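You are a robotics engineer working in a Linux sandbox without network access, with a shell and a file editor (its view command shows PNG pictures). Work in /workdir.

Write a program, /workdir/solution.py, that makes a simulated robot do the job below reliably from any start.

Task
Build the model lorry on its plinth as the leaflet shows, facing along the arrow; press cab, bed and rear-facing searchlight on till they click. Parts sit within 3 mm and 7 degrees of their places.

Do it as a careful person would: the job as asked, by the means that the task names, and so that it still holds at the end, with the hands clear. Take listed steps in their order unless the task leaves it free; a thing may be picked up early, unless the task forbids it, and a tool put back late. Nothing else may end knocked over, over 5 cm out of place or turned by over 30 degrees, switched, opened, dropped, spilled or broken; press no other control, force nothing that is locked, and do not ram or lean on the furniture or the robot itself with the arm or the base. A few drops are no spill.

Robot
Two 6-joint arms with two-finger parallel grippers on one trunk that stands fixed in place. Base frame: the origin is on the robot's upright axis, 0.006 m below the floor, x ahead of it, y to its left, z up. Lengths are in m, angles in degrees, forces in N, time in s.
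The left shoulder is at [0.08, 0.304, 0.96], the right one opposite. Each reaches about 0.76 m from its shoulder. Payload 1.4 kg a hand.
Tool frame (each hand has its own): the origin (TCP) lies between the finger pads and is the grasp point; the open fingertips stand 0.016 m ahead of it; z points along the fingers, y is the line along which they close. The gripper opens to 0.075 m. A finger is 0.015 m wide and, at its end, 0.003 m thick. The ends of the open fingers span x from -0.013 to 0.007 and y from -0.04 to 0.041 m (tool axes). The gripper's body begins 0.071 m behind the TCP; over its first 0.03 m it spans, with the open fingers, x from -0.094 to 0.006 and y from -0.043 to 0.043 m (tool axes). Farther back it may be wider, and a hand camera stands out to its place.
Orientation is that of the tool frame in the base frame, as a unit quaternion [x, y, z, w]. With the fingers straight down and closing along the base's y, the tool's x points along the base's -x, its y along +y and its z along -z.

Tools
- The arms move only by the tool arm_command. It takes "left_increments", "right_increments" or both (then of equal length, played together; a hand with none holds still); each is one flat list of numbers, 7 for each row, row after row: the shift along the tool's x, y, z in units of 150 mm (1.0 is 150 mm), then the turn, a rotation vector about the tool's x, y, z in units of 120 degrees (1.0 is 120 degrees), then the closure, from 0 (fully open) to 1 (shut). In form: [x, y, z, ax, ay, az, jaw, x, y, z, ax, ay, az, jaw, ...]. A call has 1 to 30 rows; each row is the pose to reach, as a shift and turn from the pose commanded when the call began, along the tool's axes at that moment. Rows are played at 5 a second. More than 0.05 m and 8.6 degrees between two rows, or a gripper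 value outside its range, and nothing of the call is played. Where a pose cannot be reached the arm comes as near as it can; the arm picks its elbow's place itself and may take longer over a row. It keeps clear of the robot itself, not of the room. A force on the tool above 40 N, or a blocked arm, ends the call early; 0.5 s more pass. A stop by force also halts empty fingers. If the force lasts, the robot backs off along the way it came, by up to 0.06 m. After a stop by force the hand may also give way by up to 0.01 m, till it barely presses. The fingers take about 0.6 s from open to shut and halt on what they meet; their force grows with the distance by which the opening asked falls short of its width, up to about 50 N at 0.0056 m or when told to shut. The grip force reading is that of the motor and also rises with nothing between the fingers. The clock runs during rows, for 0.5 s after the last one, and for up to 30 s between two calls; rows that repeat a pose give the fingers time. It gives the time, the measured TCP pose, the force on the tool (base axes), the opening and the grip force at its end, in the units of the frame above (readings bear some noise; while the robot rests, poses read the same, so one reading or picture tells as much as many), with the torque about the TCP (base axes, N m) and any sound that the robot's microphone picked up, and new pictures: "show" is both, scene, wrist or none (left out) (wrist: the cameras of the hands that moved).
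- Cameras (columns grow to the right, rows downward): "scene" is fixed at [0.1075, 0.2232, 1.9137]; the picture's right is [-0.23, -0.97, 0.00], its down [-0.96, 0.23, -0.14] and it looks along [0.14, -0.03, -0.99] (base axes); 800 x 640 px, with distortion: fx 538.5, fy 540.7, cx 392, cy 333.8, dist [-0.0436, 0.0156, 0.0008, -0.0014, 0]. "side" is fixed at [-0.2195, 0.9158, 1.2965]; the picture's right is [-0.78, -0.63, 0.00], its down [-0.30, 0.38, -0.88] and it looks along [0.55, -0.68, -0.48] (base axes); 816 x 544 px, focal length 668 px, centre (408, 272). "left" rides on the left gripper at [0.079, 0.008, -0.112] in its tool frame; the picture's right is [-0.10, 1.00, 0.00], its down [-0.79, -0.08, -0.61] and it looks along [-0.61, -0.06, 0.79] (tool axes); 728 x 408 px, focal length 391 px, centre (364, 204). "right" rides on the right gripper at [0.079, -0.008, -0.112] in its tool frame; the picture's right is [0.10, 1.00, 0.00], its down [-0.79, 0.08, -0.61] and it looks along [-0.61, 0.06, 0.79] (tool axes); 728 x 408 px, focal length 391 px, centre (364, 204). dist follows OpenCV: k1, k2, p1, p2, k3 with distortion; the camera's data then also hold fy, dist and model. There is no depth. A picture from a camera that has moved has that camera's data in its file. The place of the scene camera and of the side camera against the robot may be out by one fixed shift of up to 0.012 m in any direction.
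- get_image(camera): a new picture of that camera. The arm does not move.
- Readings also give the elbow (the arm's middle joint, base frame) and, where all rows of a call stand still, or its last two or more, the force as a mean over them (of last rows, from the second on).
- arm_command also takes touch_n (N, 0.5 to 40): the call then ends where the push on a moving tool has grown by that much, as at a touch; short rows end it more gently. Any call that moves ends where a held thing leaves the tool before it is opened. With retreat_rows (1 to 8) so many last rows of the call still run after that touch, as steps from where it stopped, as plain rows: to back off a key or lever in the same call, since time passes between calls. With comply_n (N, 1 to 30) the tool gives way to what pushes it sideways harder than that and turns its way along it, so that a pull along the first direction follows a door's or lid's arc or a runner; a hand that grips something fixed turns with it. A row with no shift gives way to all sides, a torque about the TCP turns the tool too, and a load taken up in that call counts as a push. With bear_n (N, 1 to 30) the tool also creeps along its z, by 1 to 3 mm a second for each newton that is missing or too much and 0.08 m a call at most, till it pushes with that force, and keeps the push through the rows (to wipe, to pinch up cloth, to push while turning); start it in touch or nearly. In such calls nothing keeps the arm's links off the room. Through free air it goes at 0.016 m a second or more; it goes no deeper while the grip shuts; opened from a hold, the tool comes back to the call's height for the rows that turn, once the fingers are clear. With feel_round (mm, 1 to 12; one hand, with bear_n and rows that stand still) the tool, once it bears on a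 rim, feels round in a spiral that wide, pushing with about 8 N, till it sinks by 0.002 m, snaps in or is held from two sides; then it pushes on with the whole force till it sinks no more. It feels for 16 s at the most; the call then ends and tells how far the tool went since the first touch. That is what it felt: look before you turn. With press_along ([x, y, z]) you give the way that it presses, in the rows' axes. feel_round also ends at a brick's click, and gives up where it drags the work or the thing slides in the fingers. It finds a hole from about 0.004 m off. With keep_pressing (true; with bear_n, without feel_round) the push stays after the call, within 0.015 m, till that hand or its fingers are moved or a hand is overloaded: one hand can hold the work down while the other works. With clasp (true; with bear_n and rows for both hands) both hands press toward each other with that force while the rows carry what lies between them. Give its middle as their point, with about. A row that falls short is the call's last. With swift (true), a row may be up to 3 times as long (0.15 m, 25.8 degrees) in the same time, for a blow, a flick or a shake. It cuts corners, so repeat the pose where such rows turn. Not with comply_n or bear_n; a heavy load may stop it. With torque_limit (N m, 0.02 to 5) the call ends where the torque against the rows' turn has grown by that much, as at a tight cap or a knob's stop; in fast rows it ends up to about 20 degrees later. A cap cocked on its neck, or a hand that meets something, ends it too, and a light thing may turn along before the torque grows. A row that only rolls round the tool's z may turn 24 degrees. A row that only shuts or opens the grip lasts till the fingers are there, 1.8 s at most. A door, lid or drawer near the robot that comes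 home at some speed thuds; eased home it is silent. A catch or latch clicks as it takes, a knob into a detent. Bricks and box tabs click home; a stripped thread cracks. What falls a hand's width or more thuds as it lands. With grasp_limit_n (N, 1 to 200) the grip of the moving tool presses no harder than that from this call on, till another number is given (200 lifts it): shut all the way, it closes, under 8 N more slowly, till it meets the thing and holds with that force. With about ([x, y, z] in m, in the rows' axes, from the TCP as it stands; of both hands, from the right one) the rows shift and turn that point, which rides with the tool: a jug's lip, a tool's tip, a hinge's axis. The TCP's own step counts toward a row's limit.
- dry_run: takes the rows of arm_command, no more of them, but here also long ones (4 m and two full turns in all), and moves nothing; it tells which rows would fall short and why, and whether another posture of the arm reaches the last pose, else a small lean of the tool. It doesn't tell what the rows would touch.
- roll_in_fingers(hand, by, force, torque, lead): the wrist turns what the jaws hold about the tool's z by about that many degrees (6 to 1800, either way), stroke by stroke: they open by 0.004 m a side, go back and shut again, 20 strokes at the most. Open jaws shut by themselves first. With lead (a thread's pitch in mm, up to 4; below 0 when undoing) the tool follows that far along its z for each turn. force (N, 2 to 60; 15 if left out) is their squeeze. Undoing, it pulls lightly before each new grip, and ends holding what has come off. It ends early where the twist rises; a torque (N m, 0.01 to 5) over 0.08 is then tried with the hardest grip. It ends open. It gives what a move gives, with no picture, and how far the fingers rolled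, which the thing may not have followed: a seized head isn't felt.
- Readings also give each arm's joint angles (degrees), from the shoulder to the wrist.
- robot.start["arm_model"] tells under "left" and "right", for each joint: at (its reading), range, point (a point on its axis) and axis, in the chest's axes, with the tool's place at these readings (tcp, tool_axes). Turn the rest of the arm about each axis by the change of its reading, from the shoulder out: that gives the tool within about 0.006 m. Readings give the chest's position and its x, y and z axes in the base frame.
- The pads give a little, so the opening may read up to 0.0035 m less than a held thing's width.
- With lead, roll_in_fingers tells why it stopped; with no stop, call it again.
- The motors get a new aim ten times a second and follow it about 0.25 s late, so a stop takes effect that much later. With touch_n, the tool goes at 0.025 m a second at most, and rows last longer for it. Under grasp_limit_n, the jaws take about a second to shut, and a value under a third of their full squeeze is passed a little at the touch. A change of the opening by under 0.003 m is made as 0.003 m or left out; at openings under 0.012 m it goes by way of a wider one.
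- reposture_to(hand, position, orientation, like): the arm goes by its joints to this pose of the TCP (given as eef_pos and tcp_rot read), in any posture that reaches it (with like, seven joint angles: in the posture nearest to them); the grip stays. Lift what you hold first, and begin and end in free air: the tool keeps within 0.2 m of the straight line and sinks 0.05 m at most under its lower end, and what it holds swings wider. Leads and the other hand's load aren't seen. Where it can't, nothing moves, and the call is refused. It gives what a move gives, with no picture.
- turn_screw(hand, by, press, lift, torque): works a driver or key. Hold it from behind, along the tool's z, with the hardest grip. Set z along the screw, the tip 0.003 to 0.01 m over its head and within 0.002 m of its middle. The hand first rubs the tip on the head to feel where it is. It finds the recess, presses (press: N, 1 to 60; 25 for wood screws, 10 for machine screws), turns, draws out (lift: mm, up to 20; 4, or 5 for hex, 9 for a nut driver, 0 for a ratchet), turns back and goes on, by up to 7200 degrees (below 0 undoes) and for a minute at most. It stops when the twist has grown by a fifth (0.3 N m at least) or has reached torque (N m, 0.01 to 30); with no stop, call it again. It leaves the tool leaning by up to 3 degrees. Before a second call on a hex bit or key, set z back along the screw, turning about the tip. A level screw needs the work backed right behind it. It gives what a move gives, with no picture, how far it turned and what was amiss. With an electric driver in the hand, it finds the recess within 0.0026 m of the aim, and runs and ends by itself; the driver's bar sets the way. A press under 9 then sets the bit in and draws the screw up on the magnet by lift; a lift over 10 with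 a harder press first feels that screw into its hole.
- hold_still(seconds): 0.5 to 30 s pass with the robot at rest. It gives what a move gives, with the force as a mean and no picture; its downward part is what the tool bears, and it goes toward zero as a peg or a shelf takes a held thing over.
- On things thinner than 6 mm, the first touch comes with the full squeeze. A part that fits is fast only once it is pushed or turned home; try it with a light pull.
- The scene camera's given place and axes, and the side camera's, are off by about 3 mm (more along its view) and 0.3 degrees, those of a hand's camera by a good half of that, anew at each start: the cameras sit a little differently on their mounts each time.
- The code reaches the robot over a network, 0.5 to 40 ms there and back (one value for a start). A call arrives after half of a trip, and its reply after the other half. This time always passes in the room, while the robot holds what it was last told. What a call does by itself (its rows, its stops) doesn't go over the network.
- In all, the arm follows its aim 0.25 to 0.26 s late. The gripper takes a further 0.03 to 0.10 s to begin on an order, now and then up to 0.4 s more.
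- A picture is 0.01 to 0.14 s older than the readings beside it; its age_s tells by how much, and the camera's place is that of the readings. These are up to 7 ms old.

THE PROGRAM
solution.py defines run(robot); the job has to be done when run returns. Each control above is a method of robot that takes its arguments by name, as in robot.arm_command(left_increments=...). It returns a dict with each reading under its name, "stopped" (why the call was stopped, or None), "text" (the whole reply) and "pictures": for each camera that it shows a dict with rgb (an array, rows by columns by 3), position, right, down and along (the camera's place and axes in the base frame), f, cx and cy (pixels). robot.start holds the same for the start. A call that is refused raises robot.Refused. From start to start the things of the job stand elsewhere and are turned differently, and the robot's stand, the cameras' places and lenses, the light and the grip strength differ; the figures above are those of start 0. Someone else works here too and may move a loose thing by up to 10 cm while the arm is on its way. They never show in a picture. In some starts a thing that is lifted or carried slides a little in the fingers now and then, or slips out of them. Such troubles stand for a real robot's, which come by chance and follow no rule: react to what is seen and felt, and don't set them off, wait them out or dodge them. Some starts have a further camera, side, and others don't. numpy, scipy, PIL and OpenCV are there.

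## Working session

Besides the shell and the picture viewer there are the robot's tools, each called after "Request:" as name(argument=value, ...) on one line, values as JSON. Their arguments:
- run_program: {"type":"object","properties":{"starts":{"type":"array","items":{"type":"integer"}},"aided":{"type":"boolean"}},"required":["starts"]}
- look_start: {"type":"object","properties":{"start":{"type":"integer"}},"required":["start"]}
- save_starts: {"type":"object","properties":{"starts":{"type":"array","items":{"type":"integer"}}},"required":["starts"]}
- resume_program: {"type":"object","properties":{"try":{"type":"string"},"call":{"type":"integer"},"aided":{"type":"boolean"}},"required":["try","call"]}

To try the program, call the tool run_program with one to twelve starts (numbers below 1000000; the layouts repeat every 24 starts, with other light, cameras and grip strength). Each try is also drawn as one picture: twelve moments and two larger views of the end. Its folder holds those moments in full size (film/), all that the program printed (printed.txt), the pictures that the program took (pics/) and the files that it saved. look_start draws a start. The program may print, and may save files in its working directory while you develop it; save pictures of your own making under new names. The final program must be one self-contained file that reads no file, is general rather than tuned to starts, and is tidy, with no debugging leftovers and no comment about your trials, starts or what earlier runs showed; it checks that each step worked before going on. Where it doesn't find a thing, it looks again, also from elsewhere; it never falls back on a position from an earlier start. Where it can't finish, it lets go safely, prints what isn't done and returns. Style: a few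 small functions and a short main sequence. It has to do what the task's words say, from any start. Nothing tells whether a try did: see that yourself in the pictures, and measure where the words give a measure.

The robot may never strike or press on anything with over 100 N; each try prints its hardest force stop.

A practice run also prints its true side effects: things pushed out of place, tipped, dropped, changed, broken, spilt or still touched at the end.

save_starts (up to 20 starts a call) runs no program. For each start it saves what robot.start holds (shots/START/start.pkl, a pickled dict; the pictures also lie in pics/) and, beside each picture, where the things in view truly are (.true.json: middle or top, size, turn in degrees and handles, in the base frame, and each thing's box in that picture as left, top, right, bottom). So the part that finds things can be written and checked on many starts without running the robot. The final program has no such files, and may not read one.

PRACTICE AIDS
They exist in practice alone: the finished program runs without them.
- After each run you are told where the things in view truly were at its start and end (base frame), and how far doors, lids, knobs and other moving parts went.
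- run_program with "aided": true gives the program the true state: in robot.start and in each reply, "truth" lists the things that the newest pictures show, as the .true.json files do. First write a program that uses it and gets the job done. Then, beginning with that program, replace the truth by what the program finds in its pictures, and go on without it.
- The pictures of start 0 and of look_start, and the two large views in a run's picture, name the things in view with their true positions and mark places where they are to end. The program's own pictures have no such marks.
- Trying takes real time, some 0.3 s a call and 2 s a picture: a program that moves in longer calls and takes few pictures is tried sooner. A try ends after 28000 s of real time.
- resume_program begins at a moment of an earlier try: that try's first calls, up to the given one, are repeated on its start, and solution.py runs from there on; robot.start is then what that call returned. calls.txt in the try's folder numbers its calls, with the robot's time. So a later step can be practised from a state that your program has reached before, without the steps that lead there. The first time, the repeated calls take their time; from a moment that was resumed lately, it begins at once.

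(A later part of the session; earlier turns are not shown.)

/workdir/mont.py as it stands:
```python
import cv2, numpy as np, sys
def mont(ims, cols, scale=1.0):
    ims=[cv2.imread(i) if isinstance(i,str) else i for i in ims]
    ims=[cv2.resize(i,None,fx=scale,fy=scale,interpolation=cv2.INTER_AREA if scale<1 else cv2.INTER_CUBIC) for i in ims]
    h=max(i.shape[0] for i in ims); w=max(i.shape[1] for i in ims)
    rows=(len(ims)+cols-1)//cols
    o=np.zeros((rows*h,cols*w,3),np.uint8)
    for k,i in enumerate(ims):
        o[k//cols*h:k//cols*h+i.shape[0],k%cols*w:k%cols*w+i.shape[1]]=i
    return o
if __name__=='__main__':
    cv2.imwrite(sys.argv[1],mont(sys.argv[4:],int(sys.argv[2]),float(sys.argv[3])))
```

View /workdir/v/a.png

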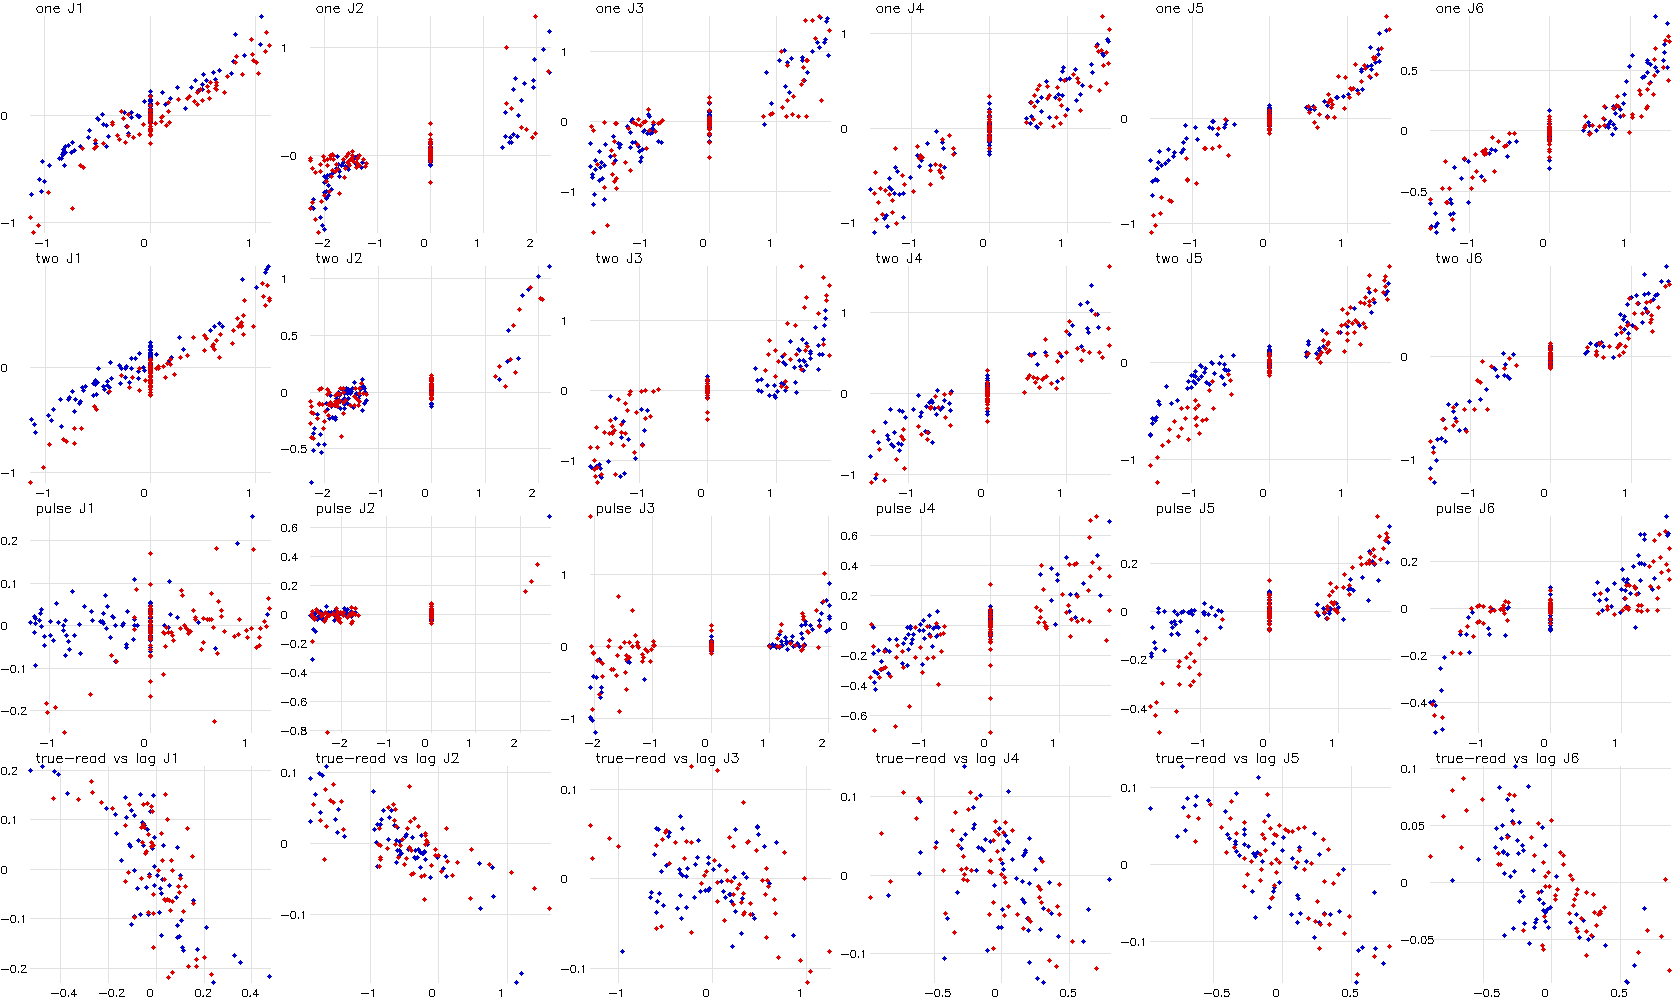

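```bash
cd /workdir && ls && wc -l src/*.py && cat build.py tracer.py ed.py dev.py
```

```text
an1.py
avg.py
ba.py
base0.py
build.py
cal0.py
dev.py
dims.json
ed.py
ex1.py
ex2.py
ex3.py
ex4.py
ex5.py
ex6.py
fing.py
k0.py
k1.py
lay.py
lf.py
lf2.py
mont.py
obs1.pkl
ortho.py
pics
plot.py
pm.py
runs
shots
show.py
solution.py
src
start0
t1.py
t2.py
t3.py
t4.py
t5.py
t6.py
tracer.py
v
x1.py
  207 src/a_geo.py
  153 src/b_parts.py
  271 src/c_vision.py
   73 src/d_frames.py
  162 src/e_arm.py
   77 src/f_bench.py
  221 src/g_plan.py
   47 src/h_look.py
 1211 total
import glob,sys,re
# build.py [experiment.py | final]
src=''.join(open(f).read() for f in sorted(glob.glob('/workdir/src/[a-z]_*.py')))
arg=sys.argv[1] if len(sys.argv)>1 else ''
if arg=='final': src=re.sub(r'^ *trace\(.*\n','',src,flags=re.M).rstrip()+'\n'
else: src+='\n\n'+(open(arg).read() if arg else '')+'\n\n'+open('/workdir/tracer.py').read()
compile(src,'s','exec'); open('/workdir/solution.py','w').write(src); print(src.count('\n'),'lines')
import pickle,os,time,traceback
np.set_printoptions(precision=1,suppress=True,linewidth=200)
class _D: log=None; n=0; b=None; t0=time.time(); calls=0; sim=0; moves=[]
DEG=np.array([1,1,1,57.3,57.3,57.3])
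def _w(*a): print('%4d %4d'%(_D.calls,time.time()-_D.t0),*a,file=_D.log,flush=True)
def _ov(p,bodies,others,label):
    pts,n,c=outline(p,list(bodies),list(others),most=400); uv=p.project(pts); H,W=p.rgb.shape[:2]
    if not len(uv): return
    x0,y0=np.maximum(uv.min(0)-25,0).astype(int); x1,y1=np.minimum(uv.max(0)+25,[W,H]).astype(int); s=min(400/(x1-x0),300/(y1-y0))
    im=cv2.resize(np.clip(np.maximum(p.rgb[y0:y1,x0:x1,::-1],0)**.8*215,0,255).astype(np.uint8),None,fx=s,fy=s,interpolation=cv2.INTER_CUBIC)
    for u,v in (uv-[x0,y0]+.5)*s-.5: cv2.circle(im,(int(round(u*8)),int(round(v*8))),3,(0,0,255),-1,cv2.LINE_AA,3)
    im=im[::-1,::-1].copy(); cv2.putText(im,label,(2,14),0,.5,(255,0,0),2); _D.n+=1; cv2.imwrite('ov/%04d_%03d.jpg'%(_D.calls,_D.n),im)
def state(b):
    F=b.belief.frames
    return dict(cov=b.belief.cov,frames=[(F.index(f.parent) if f.parent else None,f.local) for f in F],ground=b.ground,
      arms=[{k:v for k,v in a.__dict__.items() if isinstance(v,(np.ndarray,float,int,list))} for a in b.arms])
def trace(k,*a):
    if k=='see':
        p,t,f,o=a; _w('  see',getattr(p.frame.parent,'side','scene')[0],t.name,'%.2f'%f.score,f.count,between(t.T,f.T)*DEG); _ov(p,[(t.shape,f.T)],o,'%d %s %.2f'%(_D.calls,t.name,f.score))
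    elif k=='find':
        p,t,T,s,g=a; _w('  find',getattr(p.frame.parent,'side','scene')[0],t.name,' '.join('%.2f'%x for x in sorted([x[1] for x in g])[::-1][:3]),T[:3,3],T[2,:3]); _ov(p,[(t.shape,T)],[],'%d F %s %.2f'%(_D.calls,t.name,s))
    elif k=='snap': _D.b=a[0]; pickle.dump((a[1],state(a[0])),open('ov/%04d.pkl'%_D.calls,'wb'))
    elif k=='plan': _w('PLAN',a[0].name,'%.1f'%a[1],[(h[0].side[0],h[1].width,round(np.degrees(np.arccos(np.clip(-(T@h[1].tool)[2,2],-1,1))))) for h,T in a[2]])
    elif k=='data': _D.moves.append(a)
    else: _w(k,*[round(float(x),2) if isinstance(x,(float,np.floating)) else x for x in a])
class _R:
    def __init__(s,r): s.r=r; s.start=r.start; s.Refused=r.Refused
    def __getattr__(s,n):
        def f(**k):
            _D.calls+=1; r=getattr(s.r,n)(**k); _D.last=r
            if n!='get_image':
                x=[l for l in r['text'].split('\n') if not l.startswith(('time','left_','right_','chest'))]
                if x: _w('  !!',' / '.join(x)[:300])
            return r
        return f
_run=run
def run(robot):
    os.makedirs('ov',exist_ok=True); _D.log=open('log.txt','w')
    try: _run(_R(robot))
    except Exception: _w(traceback.format_exc()); print(traceback.format_exc()[-300:])
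    _w('END cpu',round(time.process_time())); pickle.dump(_D.moves,open('data.pkl','wb'))
def sub(f,*pairs):
    f='/workdir/src/'+f if not f.startswith('/') else f
    import glob; f=glob.glob(f+'*')[0]; s=open(f).read()
    for a,b in zip(pairs[::2],pairs[1::2]):
        if isinstance(a,tuple):
            i=s.index(a[0]); j=s.index(a[1],i+1) if a[1] else len(s); s=s[:i]+b+s[j:]
        else:
            assert a in s,a; s=s.replace(a,b)
    open(f,'w').write(s)
import os
os.environ['OPENBLAS_NUM_THREADS']='1'
import glob,pickle,sys,time
from mont import mont
for f in sorted(glob.glob('/workdir/src/[a-y]_*.py')): exec(compile(open(f).read(),f,'exec'))
np.set_printoptions(precision=2,suppress=True,linewidth=170)
def load(run): return pickle.load(open(sorted(glob.glob(f'/workdir/runs/{run}*/log.pkl'),key=len)[0],'rb'))
def overlay(p,bodies,others=(),scale=3,crop=True,flip=True,pad=25,size=None):
    pts,n,c=outline(p,list(bodies),list(others),most=1500); uv=p.project(pts)
    H,W=p.rgb.shape[:2]
    if crop and len(uv): x0,y0=np.maximum(uv.min(0)-pad,0).astype(int); x1,y1=np.minimum(uv.max(0)+pad,[W,H]).astype(int)
    else: x0,y0,x1,y1=0,0,W,H
    if size: scale=min(size[0]/(x1-x0),size[1]/(y1-y0))
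    im=cv2.resize(np.clip(np.maximum(p.rgb[y0:y1,x0:x1,::-1],0)**.8*215,0,255).astype(np.uint8),None,fx=scale,fy=scale,interpolation=cv2.INTER_CUBIC)
    for u,v in (uv-[x0,y0]+.5)*scale-.5: cv2.circle(im,(int(round(u*8)),int(round(v*8))),5,(0,0,255),-1,cv2.LINE_AA,3)
    return im[::-1,::-1].copy() if flip else im

def trace(*a): pass
```

```bash
cd /workdir && cat src/a_geo.py src/b_parts.py
```

```text
"""Builds the model lorry on its plinth, part by part in the leaflet's order.

Lengths are in mm and poses are 4x4 matrices. Things are found by fitting their shapes to the
pictures. The lorry's frame lies on the middle of the plinth's top, x along the arrow, z up.
"""
import functools
import itertools

import cv2
import numpy as np
from scipy.linalg import block_diag
from scipy.ndimage import distance_transform_edt
from scipy.spatial import ConvexHull
from scipy.spatial.transform import Rotation

norm = np.linalg.norm
X, Y, Z = np.eye(3)
SAME = np.eye(4)


# ---------------------------------------------------------------- poses

def pose(rotation=np.eye(3), place=(0, 0, 0)):
    T = np.eye(4)
    T[:3, :3], T[:3, 3] = rotation, place
    return T


def shift(x=0.0, y=0.0, z=0.0):
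    return pose(place=(x, y, z))


def rot(vector):
    return cv2.Rodrigues(np.asarray(vector, float))[0]


def turn(axis, degrees):
    return pose(rot(np.radians(degrees) * np.asarray(axis)))


def inv(T):
    return pose(T[:3, :3].T, -T[:3, :3].T @ T[:3, 3])


def apply(T, points):
    return np.asarray(points) @ T[:3, :3].T + T[:3, 3]


def rotvec(R):
    v = np.array([R[2, 1] - R[1, 2], R[0, 2] - R[2, 0], R[1, 0] - R[0, 1]]) / 2
    cos = (R[0, 0] + R[1, 1] + R[2, 2] - 1) / 2
    if cos < -0.99:
        return Rotation.from_matrix(R[:3, :3]).as_rotvec()
    return v * np.arctan2(norm(v), cos) / max(norm(v), 1e-12)


def nudged(T, step):
    """T shifted by step[:3] and turned about its own origin by step[3:], both in the outer axes."""
    return pose(rot(step[3:]) @ T[:3, :3], T[:3, 3] + step[:3])


def between(A, B):
    """The step that nudges A to B."""
    return np.r_[B[:3, 3] - A[:3, 3], rotvec(B[:3, :3] @ A[:3, :3].T)]


def apart(A, B):
    step = between(A, B)
    return norm(step[:3]), np.degrees(norm(step[3:]))


def lever(arm):
    """Maps a step about one point to the same motion about a point that lies `arm` farther on."""
    M = np.eye(6)
    M[:3, 3:] = np.cross(np.eye(3), arm).T
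    return M


def spread(mm, degrees):
    """Covariance of a step with these standard deviations."""
    return np.diag(np.r_[np.ones(3) * mm, np.ones(3) * np.radians(degrees)] ** 2)


def lying(mm, degrees):
    """Uncertainty of a thing that lies on something level."""
    return spread((mm, mm, 0.5), (1, 1, degrees))


# ---------------------------------------------------------------- shapes

class Solid:
    """A convex piece of one colour."""

    def __init__(self, points, colour):
        hull = ConvexHull(np.asarray(points, float))
        self.planes, face = np.unique(hull.equations.round(4), axis=0, return_inverse=True)
        self.points, self.colour = hull.points[hull.vertices], np.array(colour, float)
        self.half = np.ptp(self.points, axis=0) / 2
        self.centre = self.points.min(0) + self.half
        self.radius = norm(self.points - self.centre, axis=1).max()
        face = face.ravel()
        i, k = np.nonzero(face[:, None] < face[hull.neighbors])
        self.edges = hull.points[np.c_[hull.simplices[i, (k + 1) % 3], hull.simplices[i, (k + 2) % 3]]]
        self.sides = self.planes[np.c_[face[i], face[hull.neighbors[i, k]]]]

    def box_distance(self, points):
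        out = np.abs(points - self.centre) - self.half
        return norm(np.maximum(out, 0), axis=-1) + np.minimum(out.max(-1), 0)

    def distance(self, points):
        gaps = self.box_distance(points)
        near = gaps < 8
        gaps[near] = np.maximum(gaps[near], (points[near] @ self.planes[:, :3].T + self.planes[:, 3]).max(1))
        return gaps


class Shape:
    def __init__(self, solids):
        self.solids = solids
        self.edges = np.concatenate([s.edges for s in solids])
        self.sides = np.concatenate([s.sides for s in solids])
        self.hull = Solid(np.concatenate([s.points for s in solids]), (0, 0, 0))

    def distance(self, points, within):
        """How far points are from the shape at least; it is looked at more closely `within` that distance."""
        gaps = self.hull.box_distance(points)
        near = gaps < within
        if near.any():
            gaps[near] = np.min([solid.distance(points[near]) for solid in self.solids], 0)
        return gaps

    def skin(self, spacing):
        """Points that cover the surface."""
        points = []
        for solid in self.solids:
            for a, b, c in solid.points[ConvexHull(solid.points).simplices]:
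                n = int(max(norm(b - a), norm(c - a), norm(c - b)) / spacing) + 1
                points += [a + ((b - a) * i + (c - a) * k) / n for i in range(n + 1) for k in range(n + 1 - i)]
        points = np.array(points)
        points, kept = points[np.argsort(-norm(points - self.hull.centre, axis=1))], []
        while len(points):
            kept.append(points[0])
            points = points[norm(points - points[0], axis=1) > 0.8 * spacing]
        return np.array(kept)


def box(x, y, z, colour, T=SAME):
    return Solid(apply(T, list(itertools.product(x, y, z))), colour)


def both(half, middle=0.0):
    return middle - half, middle + half


def tenon(x, y, z, bevel, colour):
    top = itertools.product((x[0] + bevel, x[1] - bevel), (y[0] + bevel, y[1] - bevel), z[1:])
    return Solid([*itertools.product(x, y, (z[0], z[1] - bevel)), *top], colour)


def rounded(x, y, z, radius, colour):
    ball = np.array([v for v in itertools.product((-1, -0.58, 0, 0.58, 1), repeat=3) if max(np.abs(v)) == 1
                     and (0 in v or min(np.abs(v)) == 1)])
    cores = np.array(list(itertools.product(*[(a + radius, b - radius) for a, b in (x, y, z)])))
    return Solid((cores[:, None] + radius * ball / norm(ball, axis=1)[:, None]).reshape(-1, 3), colour)


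def lathe(profile, colour, T=SAME, facets=20):
    """A body of revolution about z; the profile lists (radius, height)."""
    angles = np.arange(facets) * 2 * np.pi / facets
    return Solid(apply(T, [(r * np.cos(a), r * np.sin(a), z) for r, z in profile for a in angles]), colour)


def prism(outline, z, colour, T=SAME):
    return Solid(apply(T, [(x, y, h) for x, y in outline for h in z]), colour)


def cast(bodies, eye, rays):
    """Distance, shaded colour and body number of what each unit ray meets among (shape, pose) bodies."""
    depth, which = np.full(len(rays), np.inf), np.full(len(rays), -1)
    colour = np.tile(TABLE, (len(rays), 1))

    def towards(solid, origin, dirs):
        gap = solid.centre - origin
        reach = gap @ gap - solid.radius ** 2
        return np.nonzero(dirs @ gap > (np.sqrt(reach) if reach > 0 else -np.inf))[0]

    for number, (shape, T) in enumerate(bodies):
        origin, dirs = apply(inv(T), eye), rays @ T[:3, :3]
        near = towards(shape.hull, origin, dirs)
        dirs = dirs[near].astype(np.float32)
        for solid in shape.solids if len(near) else ():
            some = towards(solid, origin, dirs)
            height = (solid.planes[:, :3] @ origin + solid.planes[:, 3]).astype(np.float32)
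            front = height > 0
            if not len(some) or not front.any():
                continue
            scaled = (solid.planes[:, :3] / -np.where(height == 0, -1e-6, height)[:, None]).astype(np.float32)
            nearness = scaled[front] @ dirs[some].T
            enter, leave = nearness.min(0), (scaled[~front] @ dirs[some].T).max(0)
            hit = (enter > leave) & (enter > 1 / depth[near[some]])
            index = near[some[hit]]
            up = (solid.planes[front, :3] @ T[2, :3])[nearness[:, hit].argmin(0)]
            depth[index], which[index] = 1 / enter[hit], number
            colour[index] = solid.colour * (0.68 + 0.32 * up)[:, None]
    return depth, colour, which


# ---------------------------------------------------------------- the things

TABLE = np.array([0.92, 0.92, 0.92])
GREEN, WOOD, BLACK, IRON = (0.42, 0.56, 0.35), (1.08, 0.9, 0.68), (0.24, 0.24, 0.24), (0.33, 0.33, 0.32)
FELT, BROWN, OAK, GREY = (0.76, 0.72, 0.65), (0.6, 0.4, 0.33), (0.82, 0.6, 0.4), (0.68, 0.72, 0.72)
WHITE, CREAM, BRASS, GLASS = (1.2, 1.2, 1.2), (1.15, 1.13, 0.98), (0.9, 0.7, 0.35), (0.95, 1.08, 1.2)
RED, BLUE, SHADE = (0.9, 0.3, 0.28), (0.33, 0.52, 1.0), (0.15, 0.25, 0.12)
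AXLES = (78, -38, -86)
PLINTH_TOP = 12.5
WIDEST = 75.0
HALF_TURN = (SAME, turn(Z, 180))
LEAFLET_INK = """12232222222232122320 11111211122111221012 10021101221002110012 25675133711787103711
                 14311244423645214565 11112221122211134443 21113210131101221123 11411117111342111511
                 11466236543762153421 22464355555554255531 21132311131133111111 12541113112799268772
                 26651136415975269782 46672355521211111111"""


class Kind:
    """A shape, the sides it can lie on, the poses that look the same, and the ways to grip it."""

    def __init__(self, name, solids, ups=(Z,), twins=(SAME,), grips=()):
        self.name, self.shape, self.twins = name, Shape(solids), np.array(twins)
        self.rests = [self.resting(np.array(up) / norm(up)) for up in ups]
        self.grips = grips

    def resting(self, up):
        axis = np.cross(up, Z) if abs(up[2]) < 1 else X
        T = turn(axis / norm(axis), np.degrees(np.arccos(up[2])))
        x, y, _ = apply(T, self.shape.hull.centre)
        return shift(-x, -y, -apply(T, self.shape.hull.points)[:, 2].min()) @ T


class Grip:
    def __init__(self, tool, width, cost):
        self.tool, self.width, self.cost, self.opening = tool, width, cost, min(width + 13, WIDEST)


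def pinches(point, axis, width, depth, cost=0.0, leans=range(-180, 180, 10)):
    """Grips that close along the axis, with the fingertips `depth` beyond the point."""
    inward = X if axis[2] else -Z
    square = pose(np.c_[np.cross(axis, inward), axis, inward])
    return [Grip(shift(*point) @ turn(axis, lean) @ square @ side @ shift(1, 0, depth - 16), width, cost)
            for lean in leans for side in HALF_TURN]


def plinth():
    solids = [rounded(both(139.7), both(67.7), (-PLINTH_TOP, -0.2), 3.9, BROWN), box(both(134), both(62), (-0.2, 0), FELT),
              box((-5, 24.8), both(4.1, 44), (0, 0.1), WHITE), prism([(24.8, 33.8), (24.8, 54.2), (45.2, 44)], (0, 0.1), WHITE)]
    for x, s in itertools.product(AXLES, (1, -1)):
        solids += [box(both(16.7, x), (s * 50.1, s * 53.9), (0, 3.1), WOOD)]
        solids += [box((x + k * 12.9, x + k * 16.7), (s * 35.1, s * 50.1), (0, 3.1), WOOD) for k in (1, -1)]
    return Kind("plinth", solids)


def axle():
    solids = [lathe([(6, -27), (6, 27)], IRON, turn(X, 90))]
    for T in (turn(X, 90), turn(X, -90)):
        solids += [lathe([(9.5, 27), (9.5, 35)], IRON, T), lathe([(14, 49), (14, 49.1)], GREEN, T),
                   lathe([(18.5, 35), (21, 37.6), (21, 46.4), (18.5, 49)], BLACK, T)]
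    twins = [side @ turn(Y, a) for side in HALF_TURN for a in range(0, 360, 10)]
    return Kind("axle", solids, (Z, Y), twins, pinches((0, 0, 0), X, 12, 12, leans=range(-50, 51, 10))[::2])


def chassis():
    solids = [box((-111.6, 119), both(24.9), (-12.7, 0), IRON), box((119, 124.3), both(39.9), (-11.6, -5.1), IRON)]
    solids += [tenon(both(long, x), both(wide), (0, 8.5), 1.5, WOOD)
               for x, long, wide in ((-58, 30.1, 8), (28.35, 8, 14), (76, 12, 7), (107.6, 2.5, 11))]
    wing = [(12.2, -7.7), (48.5, -7.7), (61.3, 4.2), (78.6, 9.3), (97, 5.1), (106.6, -5.9)]
    for s in (1, -1):
        solids += [Solid([(x, s * y, z - d) for x, z in ends for y in (25, 50.1) for d in (0, 1.5)], GREEN)
                   for ends in zip(wing, wing[1:])]
        solids += [box((x + k * 6.4, x + k * 13.6), (s * 14.7, s * 25.7), (-25, -12.7), BLACK) for x in AXLES for k in (1, -1)]
    grips = pinches((-2, 0, -6.3), Y, 50, 7) + pinches((3, 0, -5.5), Y, 50, 4, 1) + pinches((28.35, 0, 4), X, 16, 1.5, 5)
    return Kind("chassis", solids, (Z, -Z), grips=grips)


def bonnet():
    solids = [rounded(both(23.5), both(19.95), (0, 35.7), 5.2, GREEN), box(both(22), both(0.8), (35.7, 36.1), IRON),
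              box(both(12.2), both(7.2), (-0.1, 0), SHADE)]
    solids += [box(both(0.8, 5 * k), (s * 19.95, s * 20.15), (11.4, 25.6), BLACK) for k in range(-3, 4) for s in (1, -1)]
    grips = pinches((0, 0, 23), Y, 40, 7) + pinches((0, 0, 23), X, 47, 7) + pinches((0, 0, 17.9), Z, 36, 8, 1)
    return Kind("bonnet", solids, (Z, X, Y, -Z), HALF_TURN, grips)


def radiator():
    solids = [rounded(both(7.1), both(21.1), (0, 40), 3.2, GREEN), lathe([(2.6, 40), (2.6, 42.7)], BRASS, facets=12),
              box((7.1, 7.4), both(15), (5.3, 33.8), (0.5, 0.5, 0.5))]
    for T in (shift(0, y, 25.8) @ turn(Y, 90) for y in both(26)):
        solids += [lathe([(5.1, 1.3), (5.1, 9.8)], BLACK, T, 12), lathe([(4.9, 9.8), (4.9, 10.3)], CREAM, T, 12)]
    grips = pinches((-1, 0, 35.5), Y, 42.2, 3.5) + pinches((5, 0, 25.8), Y, 62.2, 9, 1) + pinches((0, 0, 26), X, 14.8, 8)
    return Kind("radiator", solids, (Z, X, (-1, 0, 0.15), -Z), grips=grips)


def cab():
    solids = [rounded(both(23), both(29), (0, 62.2), 3.1, GREEN), rounded((-24.1, 27), both(29.5), (61.2, 66), 2.2, IRON),
              box(both(8.2), both(14.2), (-0.1, 0), SHADE)]
    for s in (1, -1):
        solids += [box((-10.2, 16.7), (s * 29, s * 29.2), (37.9, 57.3), GLASS), box((23, 23.2), (s * 2, s * 24), (40, 57), GLASS)]
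        solids += [prism([(0, 10.5), (-2.9, 0), (2.9, 0)], both(0.2), RED, shift(3, s * 29, 20) @ turn(X, 90) @ turn(Z, a))
                   for a in range(0, 360, 72)]
    grips = pinches((0, 0, 36), Y, 59, 10) + pinches((-8, 0, 44), Y, 59, 7, 1) + pinches((1.5, 0, 56), X, 51.2, 8, 2)
    grips += pinches((-13, 0, 33), Z, 66.2, 7, 3)
    return Kind("cab", solids, ((-1, 0, 0.07), Z, X, Y, -Y, -Z), grips=grips)


def bed():
    solids = [box(both(59.5), both(47.2), (7.5, 16.7), WOOD), box((53.85, 59.5), both(47.2), (16.7, 50), GREEN),
              box(both(38), both(16), (0, 7.5), BLACK), box(both(11.9, 23.5), both(11.9), (16.7, 32.1), GREEN),
              tenon(both(5, 23.5), both(5), (32.1, 40.6), 1.2, WOOD), lathe([(4, 16.7), (4, 33), (2.8, 35)], WOOD, shift(-18.7), 12)]
    posts = [(x, y) for x in ((45.8, 53.85), (-51, -40.6)) for y in ((34.4, 37.05), (43.4, 47))]
    posts += [((-59.5, -48.5), (34.4, 47)), ((-59.5, -57.2), (26.4, 34.4)), ((-51, -48.5), (26.4, 34.4))]
    solids += [box(x, s * np.array(y), (16.7, 32.4), BLACK) for x, y in posts for s in (1, -1)]
    grips = pinches((23.5, 0, 27), Y, 24, 7) + pinches((23.5, 0, 27), X, 24, 7) + pinches((0, 0, 4), Y, 32, 2, 2)
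    return Kind("bed", solids, (Z, (0.16, 0, -1)), grips=grips)


def spare():
    solids = [lathe([(19.4, -7), (21, -4), (21, 4), (19.4, 7)], BLACK), lathe([(12, -7.1), (12, 7.1)], GREEN),
              lathe([(4.7, -7.2), (4.7, 7.2)], (0.1, 0.12, 0.1), facets=12)]
    twins = [turn(Z, a) @ turn(X, b) for a in range(0, 360, 15) for b in (0, 180)]
    return Kind("spare wheel", solids, (Z, X), twins, pinches((0, 0, 0), Y, 42, 3, leans=range(-60, 61, 10))[::2])


def board(name, length):
    grips = pinches((0, 0, 6), Y, 5, 6, leans=range(-60, 61, 10))[::2] + pinches((0, 0, 0), Z, 28, 1, 1)
    grips += pinches((0, 0, 9), X, length, 4, 3, range(-60, 61, 10))[::2] if length < WIDEST else []
    return Kind(name, [box(both(length / 2), both(2.5), both(14), GREEN)], (Y, Z), [*HALF_TURN, turn(X, 180), turn(Y, 180)], grips)


def searchlight():
    drum = shift(0.5, 0, 38) @ turn(Y, -51)
    solids = [rounded(both(12), both(12), (0, 12.2), 1.7, GREY), box(both(4.6), both(21), (12.4, 16), GREY),
              lathe([(15, -16), (17, -13), (17, 14.6)], GREY, drum), lathe([(17, 14.6), (17, 14.7)], BRASS, drum),
              lathe([(15, 14.6), (15, 14.9)], CREAM, drum), box(both(5.2), both(5.2), (-0.1, 0), IRON)]
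    solids += [box(both(4.6), (s * 17.8, s * 21), (16, 43), GREY) for s in (1, -1)]
    grips = pinches((0, 0, 29), Y, 42, 10) + pinches((0, 0, 6), X, 24, 4, 2)
    return Kind("searchlight", solids, ((-1, 0, 0.13), Z, (1, 0, 0.4), (0, 1, 0.2), (0, -1, 0.2)), grips=grips)


def block():
    ribs = [box(both(30), (y + s * 3.45, y + s * 10.8), (8, 17.3), OAK) for y in (-36, 0, 36) for s in (1, -1)]
    return Kind("slotted block", [box(both(30), both(50), (0, 8), OAK)] + ribs)


def leaflet():
    return Kind("leaflet", [box((0, 300), both(210), (-3, 0), WHITE)], ((0.885, 0, 0.466),))


def bottle():
    return Kind("paint bottle", [lathe([(28, 0), (28, 100), (15, 120)], BLUE), lathe([(28.2, 25), (28.2, 80)], (1, 1.05, 1.2)),
                                 lathe([(16, 120), (16, 142)], WHITE)])
```

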